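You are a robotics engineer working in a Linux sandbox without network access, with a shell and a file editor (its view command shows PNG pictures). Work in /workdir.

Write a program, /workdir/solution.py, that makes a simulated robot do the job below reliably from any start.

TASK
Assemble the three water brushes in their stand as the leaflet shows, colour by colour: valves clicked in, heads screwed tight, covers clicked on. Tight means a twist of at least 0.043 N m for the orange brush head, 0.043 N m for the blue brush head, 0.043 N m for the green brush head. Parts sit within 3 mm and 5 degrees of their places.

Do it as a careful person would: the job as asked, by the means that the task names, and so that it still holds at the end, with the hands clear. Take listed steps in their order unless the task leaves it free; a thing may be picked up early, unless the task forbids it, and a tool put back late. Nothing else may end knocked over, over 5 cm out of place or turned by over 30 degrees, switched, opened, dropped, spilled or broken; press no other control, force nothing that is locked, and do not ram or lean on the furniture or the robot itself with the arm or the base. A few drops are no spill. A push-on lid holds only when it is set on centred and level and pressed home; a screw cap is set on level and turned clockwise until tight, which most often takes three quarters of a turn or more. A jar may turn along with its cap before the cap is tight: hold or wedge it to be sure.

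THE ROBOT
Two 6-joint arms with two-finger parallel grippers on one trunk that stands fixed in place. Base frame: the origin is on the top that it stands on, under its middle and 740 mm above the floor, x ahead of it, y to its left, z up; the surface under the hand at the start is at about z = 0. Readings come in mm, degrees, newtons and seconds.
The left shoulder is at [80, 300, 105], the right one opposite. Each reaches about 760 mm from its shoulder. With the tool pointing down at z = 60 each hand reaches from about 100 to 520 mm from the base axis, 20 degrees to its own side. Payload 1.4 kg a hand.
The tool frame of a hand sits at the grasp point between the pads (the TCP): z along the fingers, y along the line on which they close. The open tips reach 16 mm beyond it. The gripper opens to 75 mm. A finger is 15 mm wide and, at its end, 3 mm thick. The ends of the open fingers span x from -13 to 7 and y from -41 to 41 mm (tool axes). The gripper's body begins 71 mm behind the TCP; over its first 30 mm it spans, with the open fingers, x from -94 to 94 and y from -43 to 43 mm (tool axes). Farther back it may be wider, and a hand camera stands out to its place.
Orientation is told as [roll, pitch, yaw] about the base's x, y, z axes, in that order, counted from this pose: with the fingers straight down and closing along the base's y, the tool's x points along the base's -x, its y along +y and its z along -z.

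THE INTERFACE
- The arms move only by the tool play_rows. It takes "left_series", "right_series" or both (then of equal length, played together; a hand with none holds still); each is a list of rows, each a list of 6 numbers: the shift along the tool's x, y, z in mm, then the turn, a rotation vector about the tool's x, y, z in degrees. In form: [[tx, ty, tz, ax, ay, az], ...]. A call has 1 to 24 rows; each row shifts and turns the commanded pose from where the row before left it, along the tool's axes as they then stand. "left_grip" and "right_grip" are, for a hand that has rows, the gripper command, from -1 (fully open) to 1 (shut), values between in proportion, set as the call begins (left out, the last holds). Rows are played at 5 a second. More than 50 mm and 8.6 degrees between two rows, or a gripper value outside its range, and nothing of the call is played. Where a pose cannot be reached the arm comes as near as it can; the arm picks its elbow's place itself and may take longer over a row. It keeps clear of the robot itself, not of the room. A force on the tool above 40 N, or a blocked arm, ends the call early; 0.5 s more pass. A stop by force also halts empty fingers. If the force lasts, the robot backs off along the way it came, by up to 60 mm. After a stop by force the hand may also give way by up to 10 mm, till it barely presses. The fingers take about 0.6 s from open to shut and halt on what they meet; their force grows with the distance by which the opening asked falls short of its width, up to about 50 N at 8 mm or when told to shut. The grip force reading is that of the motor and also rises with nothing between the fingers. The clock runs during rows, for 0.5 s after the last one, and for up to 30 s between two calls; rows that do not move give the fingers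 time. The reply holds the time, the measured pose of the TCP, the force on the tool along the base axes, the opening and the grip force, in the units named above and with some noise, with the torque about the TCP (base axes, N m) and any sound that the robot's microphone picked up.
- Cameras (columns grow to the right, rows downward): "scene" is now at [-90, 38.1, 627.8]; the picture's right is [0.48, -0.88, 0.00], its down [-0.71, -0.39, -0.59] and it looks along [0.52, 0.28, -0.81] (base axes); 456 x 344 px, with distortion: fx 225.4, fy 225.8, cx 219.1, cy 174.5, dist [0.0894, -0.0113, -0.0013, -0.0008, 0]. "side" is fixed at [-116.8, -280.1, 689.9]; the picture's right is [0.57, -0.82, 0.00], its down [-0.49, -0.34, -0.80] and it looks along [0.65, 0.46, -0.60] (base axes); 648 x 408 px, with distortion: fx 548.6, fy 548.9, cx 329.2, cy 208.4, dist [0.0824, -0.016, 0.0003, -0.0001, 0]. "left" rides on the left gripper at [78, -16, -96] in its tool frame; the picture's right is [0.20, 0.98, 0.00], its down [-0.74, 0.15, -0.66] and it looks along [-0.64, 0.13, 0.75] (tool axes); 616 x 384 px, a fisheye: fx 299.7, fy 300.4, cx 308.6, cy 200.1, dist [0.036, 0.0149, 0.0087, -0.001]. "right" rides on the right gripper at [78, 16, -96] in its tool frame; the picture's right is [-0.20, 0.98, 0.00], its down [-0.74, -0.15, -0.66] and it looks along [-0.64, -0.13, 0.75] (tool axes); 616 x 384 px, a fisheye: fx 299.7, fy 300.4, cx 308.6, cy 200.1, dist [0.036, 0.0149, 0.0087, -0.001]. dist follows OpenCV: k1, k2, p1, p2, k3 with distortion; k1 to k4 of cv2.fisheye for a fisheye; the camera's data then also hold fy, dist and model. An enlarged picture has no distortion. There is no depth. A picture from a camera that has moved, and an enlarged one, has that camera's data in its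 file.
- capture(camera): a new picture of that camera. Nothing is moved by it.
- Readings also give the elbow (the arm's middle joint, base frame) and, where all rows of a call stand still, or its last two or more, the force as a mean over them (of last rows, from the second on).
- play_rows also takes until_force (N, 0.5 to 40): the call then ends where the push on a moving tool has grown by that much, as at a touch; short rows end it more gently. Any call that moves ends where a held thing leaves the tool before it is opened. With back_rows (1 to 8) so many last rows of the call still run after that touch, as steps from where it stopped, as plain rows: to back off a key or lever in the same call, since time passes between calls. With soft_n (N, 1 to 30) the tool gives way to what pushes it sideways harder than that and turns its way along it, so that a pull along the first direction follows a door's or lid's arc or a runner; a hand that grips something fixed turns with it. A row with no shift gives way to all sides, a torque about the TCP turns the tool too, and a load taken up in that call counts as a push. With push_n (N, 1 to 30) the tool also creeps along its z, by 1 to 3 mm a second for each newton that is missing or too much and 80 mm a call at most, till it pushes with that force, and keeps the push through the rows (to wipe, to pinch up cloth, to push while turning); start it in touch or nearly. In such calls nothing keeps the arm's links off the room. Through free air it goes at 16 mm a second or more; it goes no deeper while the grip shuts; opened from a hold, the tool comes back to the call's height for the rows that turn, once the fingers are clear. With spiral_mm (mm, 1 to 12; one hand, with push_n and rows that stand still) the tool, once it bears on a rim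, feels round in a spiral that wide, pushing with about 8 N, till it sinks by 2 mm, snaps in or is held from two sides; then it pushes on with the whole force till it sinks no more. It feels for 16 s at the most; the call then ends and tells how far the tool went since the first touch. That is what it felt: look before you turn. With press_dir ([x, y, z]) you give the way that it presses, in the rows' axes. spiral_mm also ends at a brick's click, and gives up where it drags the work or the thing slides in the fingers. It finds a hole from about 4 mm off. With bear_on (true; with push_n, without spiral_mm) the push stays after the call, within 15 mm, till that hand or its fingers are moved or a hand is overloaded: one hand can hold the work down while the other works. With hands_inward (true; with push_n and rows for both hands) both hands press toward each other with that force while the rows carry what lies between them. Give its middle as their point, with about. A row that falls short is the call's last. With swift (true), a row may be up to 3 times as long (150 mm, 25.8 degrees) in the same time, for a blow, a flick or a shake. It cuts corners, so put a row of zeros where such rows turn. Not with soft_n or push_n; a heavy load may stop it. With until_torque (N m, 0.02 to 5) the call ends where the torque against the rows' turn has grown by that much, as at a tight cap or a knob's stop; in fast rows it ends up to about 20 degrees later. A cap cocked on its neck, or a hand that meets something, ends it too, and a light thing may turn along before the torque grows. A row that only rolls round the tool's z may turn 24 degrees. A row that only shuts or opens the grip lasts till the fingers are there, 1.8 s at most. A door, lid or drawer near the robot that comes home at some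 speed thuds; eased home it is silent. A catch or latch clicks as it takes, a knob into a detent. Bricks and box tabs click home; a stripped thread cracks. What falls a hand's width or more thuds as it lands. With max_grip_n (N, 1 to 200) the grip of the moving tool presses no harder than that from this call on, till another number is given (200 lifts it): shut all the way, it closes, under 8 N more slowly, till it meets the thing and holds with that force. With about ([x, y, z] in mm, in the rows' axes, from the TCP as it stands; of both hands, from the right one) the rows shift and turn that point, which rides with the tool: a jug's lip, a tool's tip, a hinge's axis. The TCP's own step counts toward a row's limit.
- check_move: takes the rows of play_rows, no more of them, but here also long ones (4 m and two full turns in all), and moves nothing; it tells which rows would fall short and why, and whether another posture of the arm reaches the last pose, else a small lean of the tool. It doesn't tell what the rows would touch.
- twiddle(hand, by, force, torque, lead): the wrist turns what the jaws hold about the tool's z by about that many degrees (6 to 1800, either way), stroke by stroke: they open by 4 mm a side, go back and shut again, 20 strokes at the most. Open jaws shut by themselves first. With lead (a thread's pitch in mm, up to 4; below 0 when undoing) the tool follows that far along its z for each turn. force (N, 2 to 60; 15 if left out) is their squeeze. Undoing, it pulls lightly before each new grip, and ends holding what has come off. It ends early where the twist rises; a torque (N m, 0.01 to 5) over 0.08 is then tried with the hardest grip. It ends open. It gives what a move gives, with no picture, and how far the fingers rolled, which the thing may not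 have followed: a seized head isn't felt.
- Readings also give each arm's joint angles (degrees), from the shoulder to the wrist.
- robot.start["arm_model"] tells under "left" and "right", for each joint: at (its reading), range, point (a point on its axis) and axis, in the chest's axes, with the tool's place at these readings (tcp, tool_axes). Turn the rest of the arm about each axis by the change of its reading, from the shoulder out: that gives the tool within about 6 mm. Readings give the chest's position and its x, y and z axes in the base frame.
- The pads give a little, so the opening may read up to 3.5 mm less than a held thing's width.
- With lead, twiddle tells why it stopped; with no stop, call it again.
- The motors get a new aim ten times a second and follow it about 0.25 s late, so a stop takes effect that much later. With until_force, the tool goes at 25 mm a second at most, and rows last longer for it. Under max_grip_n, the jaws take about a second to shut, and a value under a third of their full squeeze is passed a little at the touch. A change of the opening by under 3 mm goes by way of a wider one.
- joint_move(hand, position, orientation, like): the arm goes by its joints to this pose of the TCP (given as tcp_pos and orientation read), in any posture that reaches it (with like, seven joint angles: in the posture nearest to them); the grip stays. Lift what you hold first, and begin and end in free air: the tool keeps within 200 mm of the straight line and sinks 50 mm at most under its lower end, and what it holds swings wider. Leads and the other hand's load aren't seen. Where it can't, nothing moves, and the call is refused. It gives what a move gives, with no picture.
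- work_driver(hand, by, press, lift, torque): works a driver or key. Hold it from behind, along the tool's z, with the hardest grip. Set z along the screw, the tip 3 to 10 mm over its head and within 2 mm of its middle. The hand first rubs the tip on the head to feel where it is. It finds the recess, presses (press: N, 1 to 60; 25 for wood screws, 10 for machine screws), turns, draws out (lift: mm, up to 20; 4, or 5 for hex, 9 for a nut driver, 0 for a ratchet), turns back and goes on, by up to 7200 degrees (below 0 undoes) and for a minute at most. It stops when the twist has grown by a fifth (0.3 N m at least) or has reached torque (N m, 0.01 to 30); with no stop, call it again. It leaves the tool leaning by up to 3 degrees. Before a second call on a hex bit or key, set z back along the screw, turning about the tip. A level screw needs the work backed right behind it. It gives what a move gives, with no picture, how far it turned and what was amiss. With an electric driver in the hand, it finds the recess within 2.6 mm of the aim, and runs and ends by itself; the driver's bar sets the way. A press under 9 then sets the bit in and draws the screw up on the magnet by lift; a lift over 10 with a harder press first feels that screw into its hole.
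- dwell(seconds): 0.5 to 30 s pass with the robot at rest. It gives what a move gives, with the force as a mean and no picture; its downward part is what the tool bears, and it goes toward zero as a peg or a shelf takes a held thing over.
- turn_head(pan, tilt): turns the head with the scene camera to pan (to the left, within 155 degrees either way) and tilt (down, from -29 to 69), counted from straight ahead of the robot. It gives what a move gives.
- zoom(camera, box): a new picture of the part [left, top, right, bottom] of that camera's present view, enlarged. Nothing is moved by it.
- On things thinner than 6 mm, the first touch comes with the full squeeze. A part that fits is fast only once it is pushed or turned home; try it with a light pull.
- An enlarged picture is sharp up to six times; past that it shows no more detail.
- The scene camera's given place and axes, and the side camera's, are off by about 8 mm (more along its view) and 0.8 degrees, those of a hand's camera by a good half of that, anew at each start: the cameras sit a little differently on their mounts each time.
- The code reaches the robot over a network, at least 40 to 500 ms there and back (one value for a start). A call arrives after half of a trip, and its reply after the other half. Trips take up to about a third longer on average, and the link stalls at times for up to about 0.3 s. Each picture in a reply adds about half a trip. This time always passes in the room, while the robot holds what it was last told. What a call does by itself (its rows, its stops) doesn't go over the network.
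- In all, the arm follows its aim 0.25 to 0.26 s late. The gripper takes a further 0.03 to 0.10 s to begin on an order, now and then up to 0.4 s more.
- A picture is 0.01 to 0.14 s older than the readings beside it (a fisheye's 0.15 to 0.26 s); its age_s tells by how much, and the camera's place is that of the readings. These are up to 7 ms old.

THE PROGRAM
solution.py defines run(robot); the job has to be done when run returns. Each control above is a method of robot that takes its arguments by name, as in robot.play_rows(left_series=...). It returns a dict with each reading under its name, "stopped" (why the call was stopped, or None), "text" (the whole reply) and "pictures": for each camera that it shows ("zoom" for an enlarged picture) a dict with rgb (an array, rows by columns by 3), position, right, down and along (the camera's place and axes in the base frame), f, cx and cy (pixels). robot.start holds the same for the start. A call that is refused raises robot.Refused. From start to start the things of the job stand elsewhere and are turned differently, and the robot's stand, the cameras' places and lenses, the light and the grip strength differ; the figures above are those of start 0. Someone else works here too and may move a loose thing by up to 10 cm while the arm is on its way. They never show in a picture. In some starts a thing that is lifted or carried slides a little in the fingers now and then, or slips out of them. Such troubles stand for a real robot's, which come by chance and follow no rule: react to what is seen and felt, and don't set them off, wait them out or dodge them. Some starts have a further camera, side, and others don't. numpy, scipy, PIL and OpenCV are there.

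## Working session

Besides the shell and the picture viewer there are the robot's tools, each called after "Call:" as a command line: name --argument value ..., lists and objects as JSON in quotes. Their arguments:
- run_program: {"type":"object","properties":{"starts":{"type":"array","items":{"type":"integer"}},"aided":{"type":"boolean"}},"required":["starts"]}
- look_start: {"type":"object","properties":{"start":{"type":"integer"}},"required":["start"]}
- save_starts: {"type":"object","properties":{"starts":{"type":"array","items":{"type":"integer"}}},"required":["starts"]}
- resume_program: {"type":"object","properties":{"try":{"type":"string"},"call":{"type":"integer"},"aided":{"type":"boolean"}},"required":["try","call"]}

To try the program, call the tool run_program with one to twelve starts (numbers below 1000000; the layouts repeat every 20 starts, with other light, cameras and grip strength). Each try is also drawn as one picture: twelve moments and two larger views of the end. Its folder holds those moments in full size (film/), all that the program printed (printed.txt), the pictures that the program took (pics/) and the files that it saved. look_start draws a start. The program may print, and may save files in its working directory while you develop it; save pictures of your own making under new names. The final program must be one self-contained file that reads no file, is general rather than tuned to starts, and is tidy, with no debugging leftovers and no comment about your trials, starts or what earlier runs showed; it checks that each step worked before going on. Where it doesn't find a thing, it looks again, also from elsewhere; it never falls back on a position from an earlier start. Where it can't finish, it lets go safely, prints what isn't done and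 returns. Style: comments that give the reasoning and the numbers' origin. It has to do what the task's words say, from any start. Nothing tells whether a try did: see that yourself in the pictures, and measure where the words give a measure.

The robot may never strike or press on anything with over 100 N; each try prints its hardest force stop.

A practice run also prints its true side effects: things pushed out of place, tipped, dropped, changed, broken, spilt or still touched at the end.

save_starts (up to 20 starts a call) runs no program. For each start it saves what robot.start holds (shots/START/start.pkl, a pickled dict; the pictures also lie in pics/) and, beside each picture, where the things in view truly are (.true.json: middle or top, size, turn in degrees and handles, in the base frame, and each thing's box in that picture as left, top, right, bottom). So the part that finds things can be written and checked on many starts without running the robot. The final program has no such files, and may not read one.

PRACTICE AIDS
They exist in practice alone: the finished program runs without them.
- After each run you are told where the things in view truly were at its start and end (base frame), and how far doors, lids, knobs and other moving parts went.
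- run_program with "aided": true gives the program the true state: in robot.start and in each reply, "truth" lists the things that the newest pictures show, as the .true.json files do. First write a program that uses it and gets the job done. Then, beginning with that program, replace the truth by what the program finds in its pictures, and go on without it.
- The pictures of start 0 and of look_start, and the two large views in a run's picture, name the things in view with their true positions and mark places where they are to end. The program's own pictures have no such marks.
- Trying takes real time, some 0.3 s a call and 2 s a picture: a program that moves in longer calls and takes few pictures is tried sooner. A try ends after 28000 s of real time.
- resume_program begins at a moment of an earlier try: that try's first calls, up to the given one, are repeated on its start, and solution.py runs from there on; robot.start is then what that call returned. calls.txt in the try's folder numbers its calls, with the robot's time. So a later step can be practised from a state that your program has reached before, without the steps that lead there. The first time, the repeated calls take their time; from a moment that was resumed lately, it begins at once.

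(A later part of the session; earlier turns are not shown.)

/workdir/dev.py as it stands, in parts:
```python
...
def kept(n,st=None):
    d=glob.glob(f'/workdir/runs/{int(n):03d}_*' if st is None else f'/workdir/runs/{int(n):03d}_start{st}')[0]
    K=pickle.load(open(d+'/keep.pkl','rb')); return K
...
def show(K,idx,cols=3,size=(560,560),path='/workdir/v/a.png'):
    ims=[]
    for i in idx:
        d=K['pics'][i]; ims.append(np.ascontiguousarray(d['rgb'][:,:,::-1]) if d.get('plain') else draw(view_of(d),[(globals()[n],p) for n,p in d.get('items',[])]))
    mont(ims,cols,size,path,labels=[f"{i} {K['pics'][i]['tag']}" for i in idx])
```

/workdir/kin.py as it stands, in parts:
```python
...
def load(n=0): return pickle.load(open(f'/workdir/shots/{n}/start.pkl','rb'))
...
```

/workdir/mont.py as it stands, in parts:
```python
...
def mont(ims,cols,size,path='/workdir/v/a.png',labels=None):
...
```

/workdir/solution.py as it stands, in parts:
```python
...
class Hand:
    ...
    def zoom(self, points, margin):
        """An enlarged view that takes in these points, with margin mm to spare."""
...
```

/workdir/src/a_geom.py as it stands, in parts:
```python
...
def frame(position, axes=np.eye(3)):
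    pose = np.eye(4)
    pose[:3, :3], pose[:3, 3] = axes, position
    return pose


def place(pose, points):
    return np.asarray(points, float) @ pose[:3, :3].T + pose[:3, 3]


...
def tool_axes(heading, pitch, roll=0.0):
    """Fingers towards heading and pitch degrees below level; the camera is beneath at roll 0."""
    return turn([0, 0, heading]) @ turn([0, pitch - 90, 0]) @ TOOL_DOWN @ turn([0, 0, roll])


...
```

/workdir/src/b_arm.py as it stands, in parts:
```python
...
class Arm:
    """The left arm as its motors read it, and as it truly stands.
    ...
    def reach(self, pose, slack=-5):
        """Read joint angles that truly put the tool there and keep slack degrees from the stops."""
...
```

Call:
run_program --starts '[1,9]'

```text
start 1: the program crashed; ended at 166 s after 72 calls; force stops 1, the hardest at 40 N; side effects: brushes stand is still touched; picture: runs/012_start1/film.png
truly, at the start (base frame, mm): orange brush barrel middle [721.0, 189.0, 22.0], turned 90.0 degrees; blue brush barrel middle [721.0, 129.0, 22.0], turned 90.0 degrees; green brush barrel middle [721.0, 249.0, 22.0], turned 90.0 degrees; orange brush valve middle [335.0, 130.0, 22.0], turned 180.0 degrees; orange brush head middle [270.0, 250.0, 39.0], turned 180.0 degrees; orange bristle cover middle [205.0, 190.0, 33.0], turned 180.0 degrees; blue brush valve middle [335.0, 250.0, 22.0], turned 180.0 degrees; blue brush head middle [270.0, 190.0, 40.0], turned 180.0 degrees; blue bristle cover middle [205.0, 130.0, 33.0], turned 180.0 degrees; green brush valve middle [335.0, 190.0, 22.0], turned 180.0 degrees; green brush head middle [270.0, 130.0, 42.0], turned 180.0 degrees; green bristle cover middle [205.0, 250.0, 33.0], turned 180.0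 degrees; water brush stand middle [485.0, 180.0, 29.0], turned 180.0 degrees; brush project board middle [485.0, 160.0, 12.0], turned 180.0 degrees; water brush leaflet middle [531.0, -145.0, 133.0], turned -177.0 degrees
truly, at the end (base frame, mm): orange brush barrel middle [723.0, 190.0, 22.0], turned 89.0 degrees; blue brush barrel middle [721.0, 129.0, 22.0], turned 90.0 degrees; green brush barrel middle [721.0, 249.0, 22.0], turned 90.0 degrees; orange brush valve middle [335.0, 130.0, 22.0], turned -180.0 degrees; orange brush head middle [270.0, 250.0, 39.0], turned -180.0 degrees; orange bristle cover middle [205.0, 190.0, 33.0], turned -180.0 degrees; blue brush valve middle [335.0, 250.0, 22.0], turned 180.0 degrees; blue brush head middle [270.0, 190.0, 40.0], turned -180.0 degrees; blue bristle cover middle [205.0, 130.0, 33.0], turned -180.0 degrees; green brush valve middle [335.0, 190.0, 22.0], turned -180.0 degrees; green brush head middle [270.0, 130.0, 42.0], turned -180.0 degrees; green bristle cover middle [205.0, 250.0, 33.0], turned -180.0 degrees; water brush stand middle [485.0, 180.0, 29.0], turned 180.0 degrees; brush project board middle [485.0, 160.0, 12.0], turned -180.0 degrees; water brush leaflet middle [531.0, -145.0, 133.0], turned -177.0 degrees
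Traceback (most recent call last):
  File "solution.py", line 723, in run
    see(T['green','barrel'],[(0,52,0,160),(-35,45,0,170)],[[0,0,104],[0,0,70]])
    ~~~^^^^^^^^^^^^^^^^^^^^^^^^^^^^^^^^^^^^^^^^^^^^^^^^^^^^^^^^^^^^^^^^^^^^^^^^
  File "solution.py", line 712, in see
    hand.follow(route(arm,room,hand.q,q,hand_points(75))); keep(hand.look(),'wide')
    ~~~~~~~~~~~^^^^^^^^^^^^^^^^^^^^^^^^^^^^^^^^^^^^^^^^^^
  File "solution.py", line 565, in follow
    raise Trouble("the arm was stopped on its way: " + self.reply["stopped"])
<run_path>.Trouble: the arm was stopped on its way: stopped in row 2 (left hand): the force on the tool passed its limit at 40 N (the readings are from after the stop); the commanded pose is now the measured one

start 9: the program ran to its end; ended at 112 s after 57 calls; force stops 0; side effects: none; picture: runs/012_start9/film.png
truly, at the start (base frame, mm): orange brush barrel middle [721.0, 189.0, 22.0], turned 90.0 degrees; blue brush barrel middle [721.0, 129.0, 22.0], turned 90.0 degrees; green brush barrel middle [721.0, 249.0, 22.0], turned 90.0 degrees; orange brush valve middle [335.0, 130.0, 22.0], turned 180.0 degrees; orange brush head middle [270.0, 250.0, 39.0], turned 180.0 degrees; orange bristle cover middle [205.0, 190.0, 33.0], turned 180.0 degrees; blue brush valve middle [335.0, 250.0, 22.0], turned 180.0 degrees; blue brush head middle [270.0, 190.0, 40.0], turned 180.0 degrees; blue bristle cover middle [205.0, 130.0, 33.0], turned 180.0 degrees; green brush valve middle [335.0, 190.0, 22.0], turned 180.0 degrees; green brush head middle [270.0, 130.0, 42.0], turned 180.0 degrees; green bristle cover middle [205.0, 250.0, 33.0], turned 180.0 degrees; water brush stand middle [485.0, 180.0, 29.0],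 turned 180.0 degrees; water brush leaflet middle [520.0, -157.0, 133.0], turned -176.0 degrees; brush project board middle [485.0, 160.0, 12.0], turned 180.0 degrees
truly, at the end (base frame, mm): orange brush barrel middle [721.0, 189.0, 22.0], turned 90.0 degrees; blue brush barrel middle [721.0, 129.0, 22.0], turned 90.0 degrees; green brush barrel middle [721.0, 249.0, 22.0], turned 90.0 degrees; orange brush valve middle [335.0, 130.0, 22.0], turned 180.0 degrees; orange brush head middle [270.0, 250.0, 39.0], turned 180.0 degrees; orange bristle cover middle [205.0, 190.0, 33.0], turned 180.0 degrees; blue brush valve middle [335.0, 250.0, 22.0], turned 180.0 degrees; blue brush head middle [270.0, 190.0, 40.0], turned 180.0 degrees; blue bristle cover middle [205.0, 130.0, 33.0], turned 180.0 degrees; green brush valve middle [335.0, 190.0, 22.0], turned 180.0 degrees; green brush head middle [270.0, 130.0, 42.0], turned 180.0 degrees; green bristle cover middle [205.0, 250.0, 33.0], turned 180.0 degrees; water brush stand middle [485.0, 180.0, 29.0], turned 180.0 degrees; water brush leaflet middle [520.0, -157.0, 133.0], turned -176.0 degrees; brush project board middle [485.0, 160.0, 12.0], turned 180.0 degrees
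```

```bash
cd /workdir; grep -v '^   \.' runs/012_start1/log.txt | grep -v wide; grep  '^cal' runs/012_start9/log.txt; grep '^   \.' runs/012_start1/log.txt | cut -c1-200 | head -30
```

```text
pic 0 cal
cal 0.9930555555555556 [-0.    0.02  0.01  1.66 -0.41  0.22  0.    0.3  -0.16  0.07 -0.06  0.    0.02 -0.  ] [477.03 177.54  42.47] 0.010539382891537006
pic 1 cal
cal 0.9329446064139941 [-0.    0.04  0.    1.6  -1.52 -1.87  0.    0.3   0.98  0.75 -0.31 -0.08  0.06 -0.01] [475.16 174.3   42.13] 0.2598028400188176
pic 2 cal
cal 0.9943342776203966 [-0.    0.01 -0.02  1.77 -1.53 -1.94  0.02  0.3   2.85 -0.55 -0.53 -0.28 -0.08  0.03] [472.88 174.96  40.89] 0.3720707034177162
pic 3 cal
cal 0.9914772727272727 [-0.   -0.1  -0.06  1.89 -1.49 -1.54 -0.    0.34  2.84 -1.42 -1.56 -0.51 -0.11  0.05] [471.03 175.41  42.94] 0.6255718270134004
pic 4 cal
cal 0.9431818181818182 [-0.   -0.1  -0.06  2.   -1.45 -1.42  0.02  0.3   3.63 -1.35 -1.39 -0.44 -0.18  0.04] [471.03 175.03  42.04] 0.752043246755139
pic 5 cal
cal 0.9967320261437909 [-0.    0.   -0.29  2.7  -1.46 -1.43  0.    0.23  3.54 -1.38 -1.63 -0.4  -0.18  0.05] [470.44 175.13  45.45] 0.7304355775119599
pic 6 cal
cal 1.0 [ 0.   -0.04 -0.38  2.96 -1.47 -1.4   0.    0.21  3.51 -1.28 -1.73 -0.45 -0.18  0.04] [470.28 175.4   46.76] 0.7274562499075813
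pic 7 cal
cal 0.9228650137741047 [ 0.   -0.03 -0.39  2.87 -1.48 -1.44  0.01  0.22  3.46 -1.2  -1.63 -0.44 -0.17  0.04] [470.62 175.38  46.08] 0.7009214164582283
pic 9 blue valve
pic 11 blue valve
pic 13 blue valve
pic 15 orange head
skip orange head -100 50 0 None
pic 17 orange head
pic 19 green cover
skip green cover -100 50 0 None
pic 21 green cover
pic 23 tips 75
pic 24 tips 75
pic 26 tips 20
pic 28 tips 8
pic 30 green barrel
pic 32 green barrel
pic 34 green barrel
skip green barrel -45 30 90 None
skip green barrel -45 35 110 None
skip green barrel -45 30 140 None
skip green barrel -20 30 100 [   4.69   38.36  101.56  -22.76   78.26 -106.35]
cal 1.0 [-0.   -1.05 -0.09 -3.1   0.35  3.42 -0.29  0.27  3.9   0.42 -0.83  0.04 -0.24 -0.11] [491.01 178.68  50.92] 0.3194716699342287
cal 0.9797101449275363 [ 0.   -0.17 -0.13 -6.    1.4   6.8  -0.03  0.27  1.77  2.81 -1.3   0.04 -0.2  -0.15] [507.85 178.39  37.81] 0.1579882661556077
cal 0.9972222222222222 [-0.   -0.12 -0.16 -6.39  1.31  6.67  0.02  0.27  1.75  2.52 -2.17 -0.04 -0.26 -0.14] [509.2  177.89  36.31] 0.3899931006518501
cal 0.9517045454545454 [ 0.   -0.11 -0.24 -5.97  1.4   6.79  0.01  0.23  1.99  2.31 -2.09 -0.01 -0.23 -0.14] [508.62 178.1   37.81] 0.45780619631810904
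cal 0.9934640522875817 [-0.   -0.1  -0.27 -5.81  1.4   6.88  0.    0.22  2.7   2.3  -0.88 -0.05 -0.23 -0.14] [508.21 178.19  37.19] 0.44770551787483703
cal 0.9559228650137741 [-0.   -0.11 -0.35 -5.63  1.38  6.65  0.    0.2   1.36  2.48 -2.83  0.04 -0.22 -0.14] [508.43 178.15  40.29] 0.5134969351703063
   . 0.0  [392.75 296.14 103.29] lead  F [0.1, 0.1, 0.4] [0.01, 0.0, -0.04] g 75.1 0.0 
   . 2.8  [428.86 189.36 148.45] lead [ 0.2 -2.   2.4] F [0.9, -0.6, -0.1] [-0.02, -0.02, -0.01] g 75.1 0.0 
   . 9.6  [447.16 218.03 127.82] lead [-0.   0.7 -2.3] F [0.0, 0.0, 1.2] [0.02, 0.02, 0.03] g 75.1 0.0 
   . 16.5  [424.7  171.84 120.73] lead [-1.  -0.2 -1.5] F [5.2, -1.2, 2.0] [0.02, 0.08, -0.11] g 75.1 0.0 
   . 20.8  [436.89 139.79 125.39] lead [-0.8 -0.8 -1.6] F [-0.7, 0.6, 0.2] [-0.02, 0.01, -0.02] g 75.1 0.0 
   . 27.4  [475.14 248.05 154.26] lead [-0.4  1.2 -1.5] F [-4.1, -2.6, -2.0] [0.04, -0.09, 0.02] g 75.1 0.0 
   . 28.6  [477.26 248.75 154.2 ] lead [-2.5  0.5 -1.5] F [-1.7, -0.4, -0.4] [0.0, -0.06, 0.01] g 75.1 0.0 
   . 35.4  [432.96 224.2  134.  ] lead [0.  0.1 2.1] F [-1.8, 0.3, -0.7] [0.0, -0.01, -0.01] g 75.1 0.0 
   . 41.2  [457.73 216.72 117.2 ] lead [-0.2 -0.4  2.8] F [-1.2, 0.3, -0.7] [-0.04, -0.03, 0.03] g 75.1 0.0 
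   . 43.1  [463.55 211.92 118.25] lead [ 0.7 -0.   3. ] F [0.9, -0.2, 0.2] [0.03, 0.03, 0.0] g 75.1 0.0 
   . 49.7  [411.07 185.7  115.56] lead [ 0.1 -0.6  0.9] F [1.1, 0.3, 0.4] [0.01, 0.06, -0.04] g 75.1 0.0 
   . 52.7  [398.28 172.62 116.68] lead [0.  0.7 1.1] F [0.6, -0.5, 0.4] [-0.01, 0.01, -0.02] g 75.1 0.1 
   . 59.4  [462.5  197.49 150.88] lead [ 0.2  2.1 -0.2] F [1.2, 0.0, -0.5] [0.02, -0.02, -0.06] g 75.1 0.0 
   . 61.0  [469.84 206.71 155.44] lead [ 0.2  0.7 -0.8] F [-1.9, 0.2, -0.5] [0.04, -0.05, -0.02] g 75.1 0.2 
   . 67.9  [415.59 192.36 132.86] lead [-0.   0.4  1.8] F [1.6, 0.4, 1.1] [-0.02, 0.01, 0.01] g 75.1 0.0 
   . 73.7  [419.21 202.77 121.29] lead [-0.1  0.6  1.3] F [0.5, 0.0, 0.9] [-0.08, 0.06, 0.03] g 75.1 0.0 
   . 75.5  [422.07 201.96 122.41] lead [-0.1  0.   2.3] F [1.2, -0.4, 0.3] [-0.03, -0.01, 0.01] g 75.1 0.0 
   . 80.3  [315.6  268.1   65.77] lead [-1.3 -0.7 -2.2] F [0.5, 0.0, 2.8] [0.04, 0.08, 0.04] g 75.1 0.1 
   . 87.4  [311.03 259.88  81.2 ] lead [-1.   0.2 -1.1] F [1.2, 0.2, 0.6] [-0.04, 0.01, -0.04] g 75.1 0.1 
   . 91.8  [311.64 244.4   68.69] lead [ 0.2 -0.5 -0.8] F [0.0, -0.3, -0.2] [-0.03, -0.01, -0.01] g 75.1 0.1 
   . 98.2  [313.3  251.64  67.63] lead [-0.1  0.4  0.3] F [0.9, 0.0, 1.1] [0.0, 0.05, 0.01] g 75.1 0.1 
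   . 105.2  [269.51 274.64 110.1 ] lead [-1.2  0.9 -0.7] F [-0.3, 0.3, 0.7] [-0.06, 0.02, -0.01] g 75.1 0.1 
   . 106.7  [250.05 270.63  79.  ] lead [-2.8  1.5 -2.1] F [0.5, 1.4, 1.1] [-0.02, 0.03, -0.04] g 75.1 0.0 
   . 113.8  [283.39 241.07 133.19] lead [-0.9 -0.2 -0.5] F [1.3, -1.6, 2.8] [0.03, 0.1, 0.04] g 75.1 0.0 
   . 115.6  [255.26 247.65  84.78] lead [-2.4  1.7 -1.1] F [-0.1, -0.2, -0.6] [-0.02, -0.01, 0.01] g 75.1 0.0 
   . 122.6  [206.55 278.62 111.78] lead [-2.1  0.7 -0.6] F [0.7, -1.8, -1.1] [0.0, 0.02, 0.06] g 75.1 0.1 
   . 124.6  [186.45 273.45  80.32] lead [-4.1 -1.  -3.5] F [-0.9, -0.4, 0.8] [-0.01, 0.0, 0.01] g 75.1 0.0 
   . 131.6  [178.52 266.5   80.65] lead [  6.  -11.9   2.2] F [-0.6, 0.4, -0.3] [-0.03, -0.01, 0.03] g 75.1 0.1 
   . 132.7  [178.62 266.52  80.63] lead [  9.5 -20.4   3.5] F [-0.7, -0.3, -0.8] [-0.01, 0.01, -0.08] g 75.1 0.1 left hand out of reach, approached as far as the arm can: row 1 (row 1: the arm would m
   . 135.2  [178.62 266.52  80.73] lead [  9.5 -20.4   3.4] F [-0.5, 0.4, -0.5] [-0.03, 0.01, -0.05] g 75.1 0.0 
```

```bash
cd /workdir; grep -n 'out of reach' runs/012_start*/log.txt | cut -c1-520; tail -22 runs/012_start1/log.txt | cut -c1-330; grep skip runs/012_start9/log.txt; tail -4 runs/012_start1/calls.txt | cut -c1-300
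```

```text
runs/012_start1/log.txt:59:   . 132.7  [178.62 266.52  80.63] lead [  9.5 -20.4   3.5] F [-0.7, -0.3, -0.8] [-0.01, 0.01, -0.08] g 75.1 0.1 left hand out of reach, approached as far as the arm can: row 1 (row 1: the arm would meet the robot's body; short by 3.0 mm and 2.0 degrees)
runs/012_start1/log.txt:80:   . 163.2  [642.87 179.31  79.95] lead [  9.9 135.  -13.6] F [-5.1, -0.3, 0.1] [0.0, -0.07, 0.01] g 74.4 0.0 left hand out of reach, approached as far as the arm can: row 10 (row 10: the arm can't take that pose from this posture; short by 8.0 mm and 0.0 degrees)
   . 138.8  [178.92 266.28  80.8 ] lead [  9.2 -20.1   3.3] F [0.3, 0.4, -0.2] [0.01, 0.05, -0.01] g 19.6 0.0 
pic 25 wide
pic 26 tips 20
   . 141.5  [179.02 266.46  80.9 ] lead [  9.1 -20.3   3.2] F [0.1, 0.0, -0.7] [0.01, 0.02, 0.01] g 7.0 0.0 
pic 27 wide
pic 28 tips 8
   . 144.3  [179.31 266.36  80.8 ] lead [  8.8 -20.2   3.3] F [0.6, -0.4, 0.4] [-0.01, 0.01, 0.02] g 74.4 0.0 
   . 150.1  [488.39 187.26 135.14] lead [20.4 54.9 -1.1] F [-5.9, 1.5, -2.9] [-0.03, -0.04, -0.03] g 74.4 0.2 
   . 153.9  [642.26 145.49  72.81] lead [25.  97.9 -5. ] F [-1.9, 1.3, -1.0] [0.01, 0.0, -0.02] g 74.4 0.2 
pic 29 wide
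pic 30 green barrel
   . 159.2  [640.62 180.94  72.06] lead [13.6 96.9 -0.9] F [-1.2, 0.2, 0.3] [0.02, -0.01, 0.02] g 74.4 0.0 
pic 31 wide
pic 32 green barrel
   . 163.2  [642.87 179.31  79.95] lead [  9.9 135.  -13.6] F [-5.1, -0.3, 0.1] [0.0, -0.07, 0.01] g 74.4 0.0 left hand out of reach, approached as far as the arm can: row 10 (row 10: the arm can't take that pose from this posture; short by 8.0 mm and 0.0 degrees)
pic 33 wide
pic 34 green barrel
skip green barrel -45 30 90 None
skip green barrel -45 35 110 None
skip green barrel -45 30 140 None
skip green barrel -20 30 100 [   4.69   38.36  101.56  -22.76   78.26 -106.35]
   . 165.7 stopped in row 2 (left hand): the force on the tool passed its limit at 40 N (the readings are from after the stop); the commanded pose is now the measured one [625.04 175.89  42.02] lead [40.9 65.8 77.6] F [6.3, -0.4, -0.8] [-0.04, 0.04, -0.02] g 74.4 0.1 stops so far: 1, the hardest at 40 N | stopped in row 2 (left 
skip 3
skip 6
skip orange head -100 50 0 None
skip green cover -100 50 0 None
skip green barrel 0 50 0 None
skip green barrel -35 45 0 None
skip green barrel -55 38 0 None
skip green barrel -45 30 90 None
skip green barrel -45 35 110 None
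skip green barrel -45 30 140 None
skip green barrel -20 30 100 [   3.68   46.34   89.21   -9.55   74.53 -114.97]
skip green barrel 0 52 0 None
69 163.2 s play_rows
70 163.7 s capture
71 164.4 s zoom
72 165.7 s play_rows
```

View /workdir/runs/012_start1/film.png

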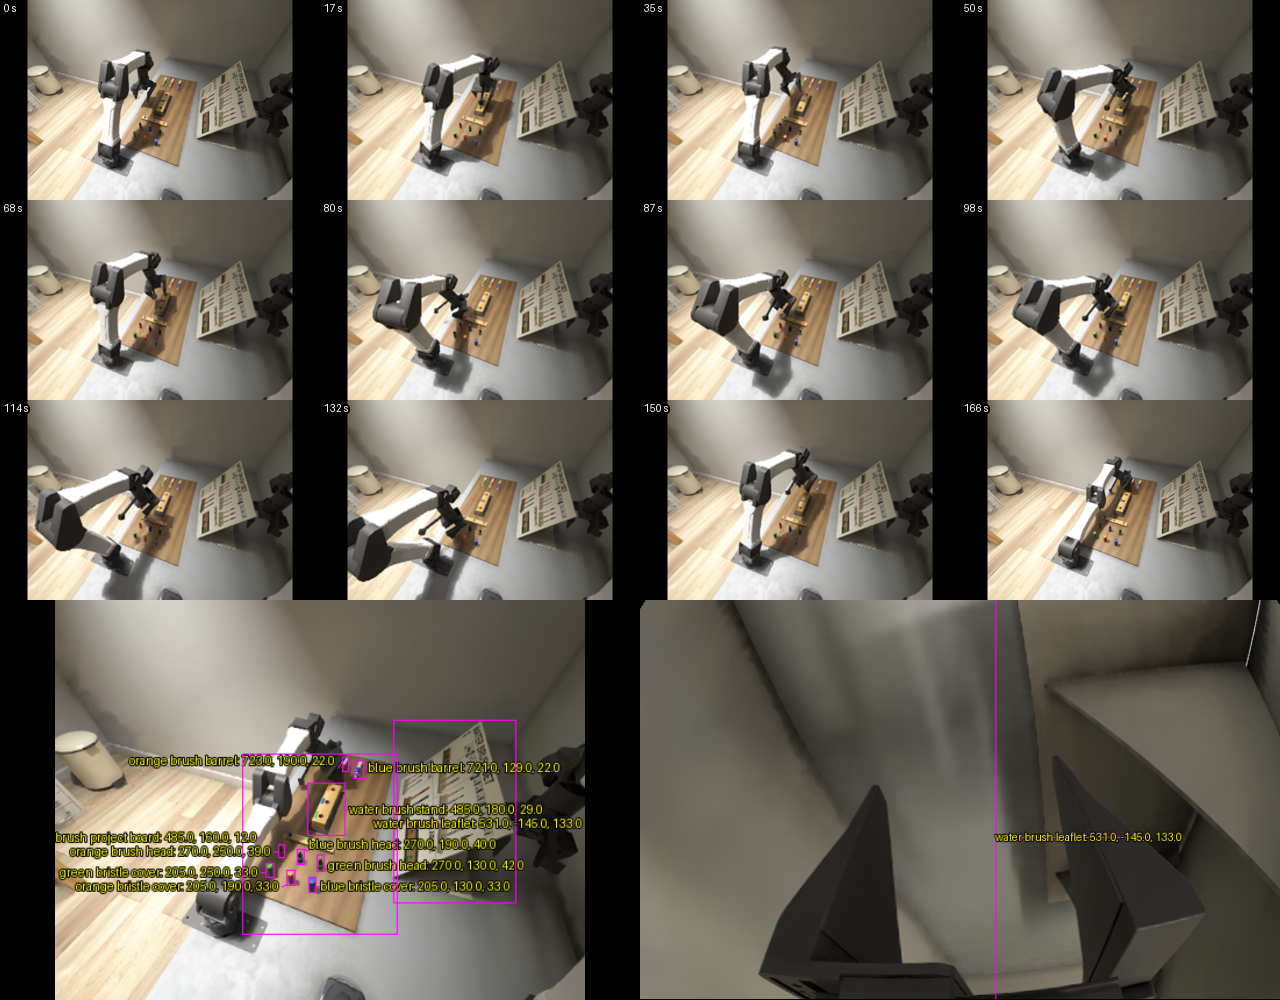

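```bash
cd /workdir; python3 - <<'E'
from dev import *
arm=Arm(load(3))
for name,y in (('blue',129),('orange',189),('green',249)):
  for dx in (-15,0,15,25,35):
    out=[]
    for h in (-25,0,16):
      best=None
      for p in np.arange(20,70,1.):
        R=tool_axes(h,p); T=frame(np.array([682+dx,y,17.5])-R@[7,0,16],R); q=arm.reach(T,1)
        if q is not None: best=(p,q[2].round(),q[3].round(),(place(T,[85,-16,-104])-[dx,0,0]).round())
      out.append(best)
    print(name,dx,*out)
K=kept(12,9); print(K['errors'],K['stand'][:3,3])
E
```

```text
blue -15 (np.float64(51.0), np.float64(28.0), np.float64(46.0), array([552., 172.,  62.])) (np.float64(51.0), np.float64(22.0), np.float64(50.0), array([546., 113.,  62.])) (np.float64(47.0), np.float64(24.0), np.float64(49.0), array([553.,  75.,  52.]))
blue 0 (np.float64(48.0), np.float64(26.0), np.float64(43.0), array([550., 173.,  54.])) (np.float64(48.0), np.float64(19.0), np.float64(47.0), array([544., 113.,  54.])) (np.float64(44.0), np.float64(18.0), np.float64(48.0), array([551.,  75.,  45.]))
blue 15 (np.float64(45.0), np.float64(24.0), np.float64(40.0), array([548., 174.,  47.])) (np.float64(44.0), np.float64(26.0), np.float64(39.0), array([541., 113.,  45.])) (np.float64(40.0), np.float64(22.0), np.float64(41.0), array([550.,  74.,  35.]))
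blue 25 (np.float64(43.0), np.float64(21.0), np.float64(39.0), array([547., 174.,  42.])) (np.float64(42.0), np.float64(25.0), np.float64(37.0), array([541., 113.,  40.])) (np.float64(37.0), np.float64(26.0), np.float64(35.0), array([549.,  74.,  27.]))
blue 35 (np.float64(41.0), np.float64(17.0), np.float64(39.0), array([547., 174.,  37.])) (np.float64(40.0), np.float64(22.0), np.float64(36.0), array([540., 113.,  35.])) (np.float64(35.0), np.float64(21.0), np.float64(35.0), array([549.,  74.,  22.]))
orange -15 (np.float64(54.0), np.float64(23.0), np.float64(53.0), array([554., 231.,  69.])) (np.float64(54.0), np.float64(27.0), np.float64(50.0), array([548., 173.,  69.])) (np.float64(52.0), np.float64(23.0), np.float64(53.0), array([556., 136.,  64.]))
orange 0 (np.float64(51.0), np.float64(20.0), np.float64(51.0), array([552., 232.,  62.])) (np.float64(51.0), np.float64(25.0), np.float64(47.0), array([546., 173.,  62.])) (np.float64(49.0), np.float64(17.0), np.float64(53.0), array([554., 136.,  57.]))
orange 15 (np.float64(47.0), np.float64(26.0), np.float64(43.0), array([549., 233.,  52.])) (np.float64(48.0), np.float64(23.0), np.float64(45.0), array([544., 173.,  54.])) (np.float64(45.0), np.float64(23.0), np.float64(45.0), array([552., 135.,  47.]))
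orange 25 (np.float64(45.0), np.float64(24.0), np.float64(41.0), array([548., 234.,  47.])) (np.float64(46.0), np.float64(21.0), np.float64(43.0), array([543., 173.,  50.])) (np.float64(43.0), np.float64(19.0), np.float64(44.0), array([551., 135.,  42.]))
orange 35 (np.float64(43.0), np.float64(20.0), np.float64(40.0), array([547., 234.,  42.])) (np.float64(44.0), np.float64(18.0), np.float64(42.0), array([541., 173.,  45.])) (np.float64(40.0), np.float64(25.0), np.float64(37.0), array([550., 134.,  35.]))
green -15 (np.float64(55.0), np.float64(23.0), np.float64(55.0), array([555., 291.,  71.])) (np.float64(56.0), np.float64(27.0), np.float64(52.0), array([550., 233.,  73.])) (np.float64(55.0), np.float64(22.0), np.float64(56.0), array([559., 197.,  71.]))
green 0 (np.float64(52.0), np.float64(18.0), np.float64(54.0), array([553., 292.,  64.])) (np.float64(53.0), np.float64(25.0), np.float64(49.0), array([547., 233.,  66.])) (np.float64(51.0), np.float64(27.0), np.float64(48.0), array([556., 196.,  62.]))
green 15 (np.float64(48.0), np.float64(24.0), np.float64(46.0), array([550., 293.,  54.])) (np.float64(50.0), np.float64(23.0), np.float64(47.0), array([545., 233.,  59.])) (np.float64(48.0), np.float64(24.0), np.float64(46.0), array([554., 196.,  54.]))
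green 25 (np.float64(46.0), np.float64(21.0), np.float64(45.0), array([549., 293.,  50.])) (np.float64(48.0), np.float64(21.0), np.float64(45.0), array([544., 233.,  54.])) (np.float64(46.0), np.float64(21.0), np.float64(45.0), array([552., 195.,  50.]))
green 35 (np.float64(43.0), np.float64(26.0), np.float64(39.0), array([547., 294.,  42.])) (np.float64(46.0), np.float64(18.0), np.float64(44.0), array([543., 233.,  50.])) (np.float64(43.0), np.float64(27.0), np.float64(39.0), array([551., 195.,  42.]))
[-0.   -0.11 -0.35 -5.63  1.38  6.65  0.    0.2   1.36  2.48 -2.83  0.04 -0.22 -0.14] [508.43 178.15  40.29]
```

```bash
cd /workdir; python3 - <<'E'
import cv2,glob
from mont import mont
fs=sorted(glob.glob('runs/006_start0/pics/*zoom.png'))
mont([cv2.imread(f) for f in fs],3,(616,460),labels=fs)
E
grep -n "def run" -A30 runs/006_start0/solution.py | head -50
```

```text
4:def run(robot):
5-    r=robot.play_rows(left_series=[[0,0,-30,0,0,0]]); show(r)
6-    r=robot.joint_move(hand='left', position=[400,50,330], orientation=[-90,-59.6,32.6]); show(r)
7-    r=robot.zoom(camera='side', box=[200,60,400,230])
8-    r=robot.joint_move(hand='left', position=[400,50,330], orientation=[90,-30.4,-147.4]); show(r)
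9-    r=robot.zoom(camera='side', box=[200,60,400,230])
10-    r=robot.zoom(camera='left', box=[180,100,420,300])
11-    r=robot.play_rows(left_series=[[0,0,0,0,0,0]]*4,left_grip=0.6); show(r)
12-    r=robot.zoom(camera='side', box=[200,60,400,230])
13-    r=robot.zoom(camera='left', box=[230,100,390,260])
14-    r=robot.play_rows(left_series=[[0,0,0,0,0,0]]*4,left_grip=1); show(r)
15-    r=robot.zoom(camera='left', box=[230,100,390,260])
16-    r=robot.joint_move(hand='left', position=[400,50,330], orientation=[-90,-59.6,32.6]); show(r)
17-    r=robot.zoom(camera='side', box=[200,60,400,230])
```

View /workdir/v/a.png

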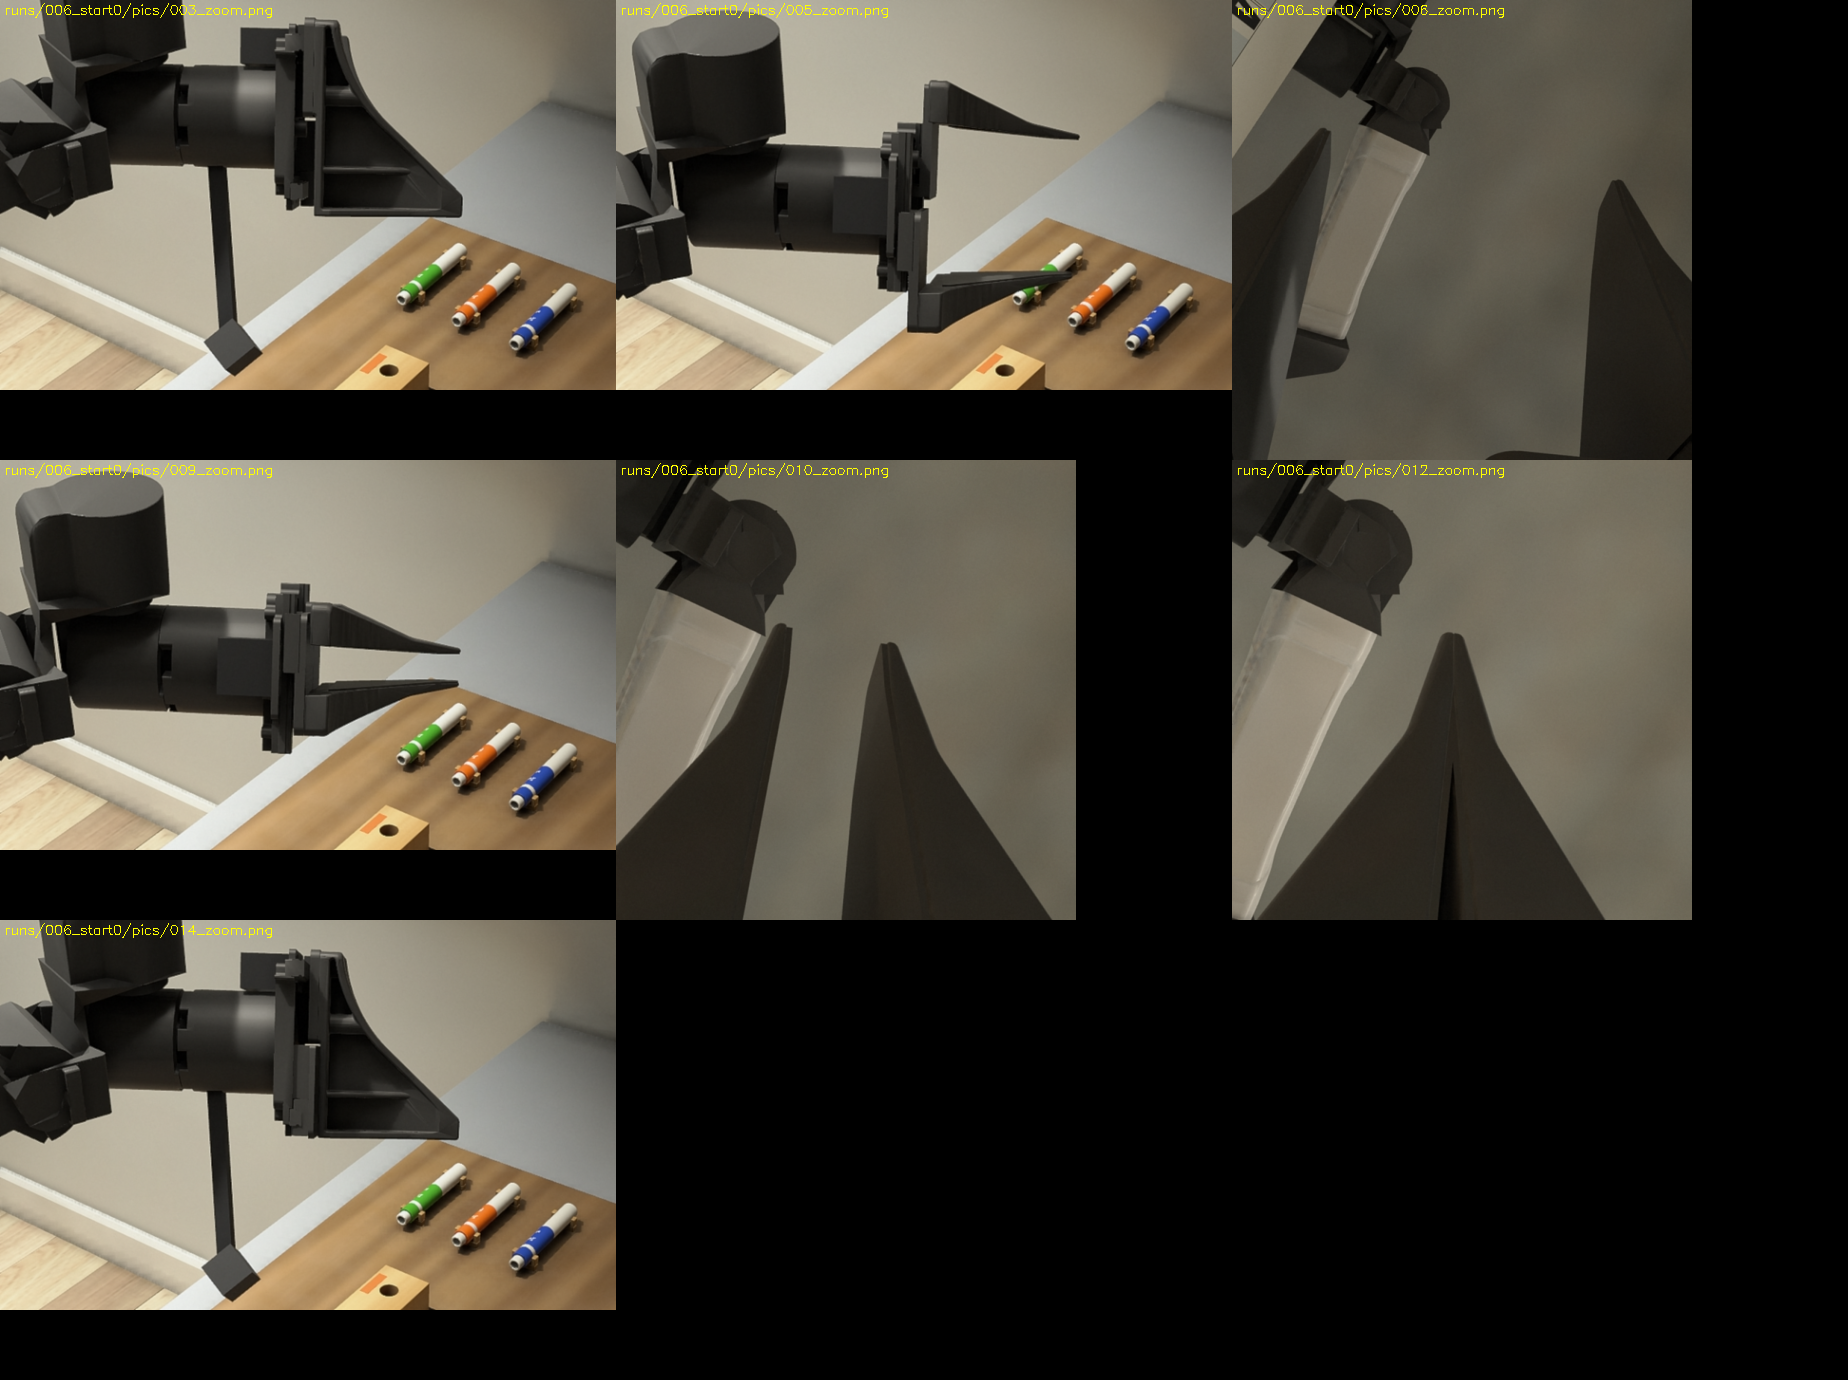

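```bash
cd /workdir; python3 - <<'E'
from dev import *
K=kept(12,9)
for i,d in enumerate(K['pics']): print(i,d['tag'],end='; ')
idx=[i for i,d in enumerate(K['pics']) if d['tag'] not in('cal','wide')]
show(K,idx[:12],4,(480,480))
E
```

```text
0 cal; 1 cal; 2 cal; 3 cal; 4 cal; 5 cal; 6 wide; 7 blue valve; 8 wide; 9 blue valve; 10 wide; 11 blue valve; 12 wide; 13 orange head; 14 wide; 15 orange head; 16 wide; 17 green cover; 18 wide; 19 green cover; 20 wide; 21 tips 75; 22 tips 75; 23 wide; 24 tips 20; 25 wide; 26 tips 8; 27 wide; 28 green barrel; 
```

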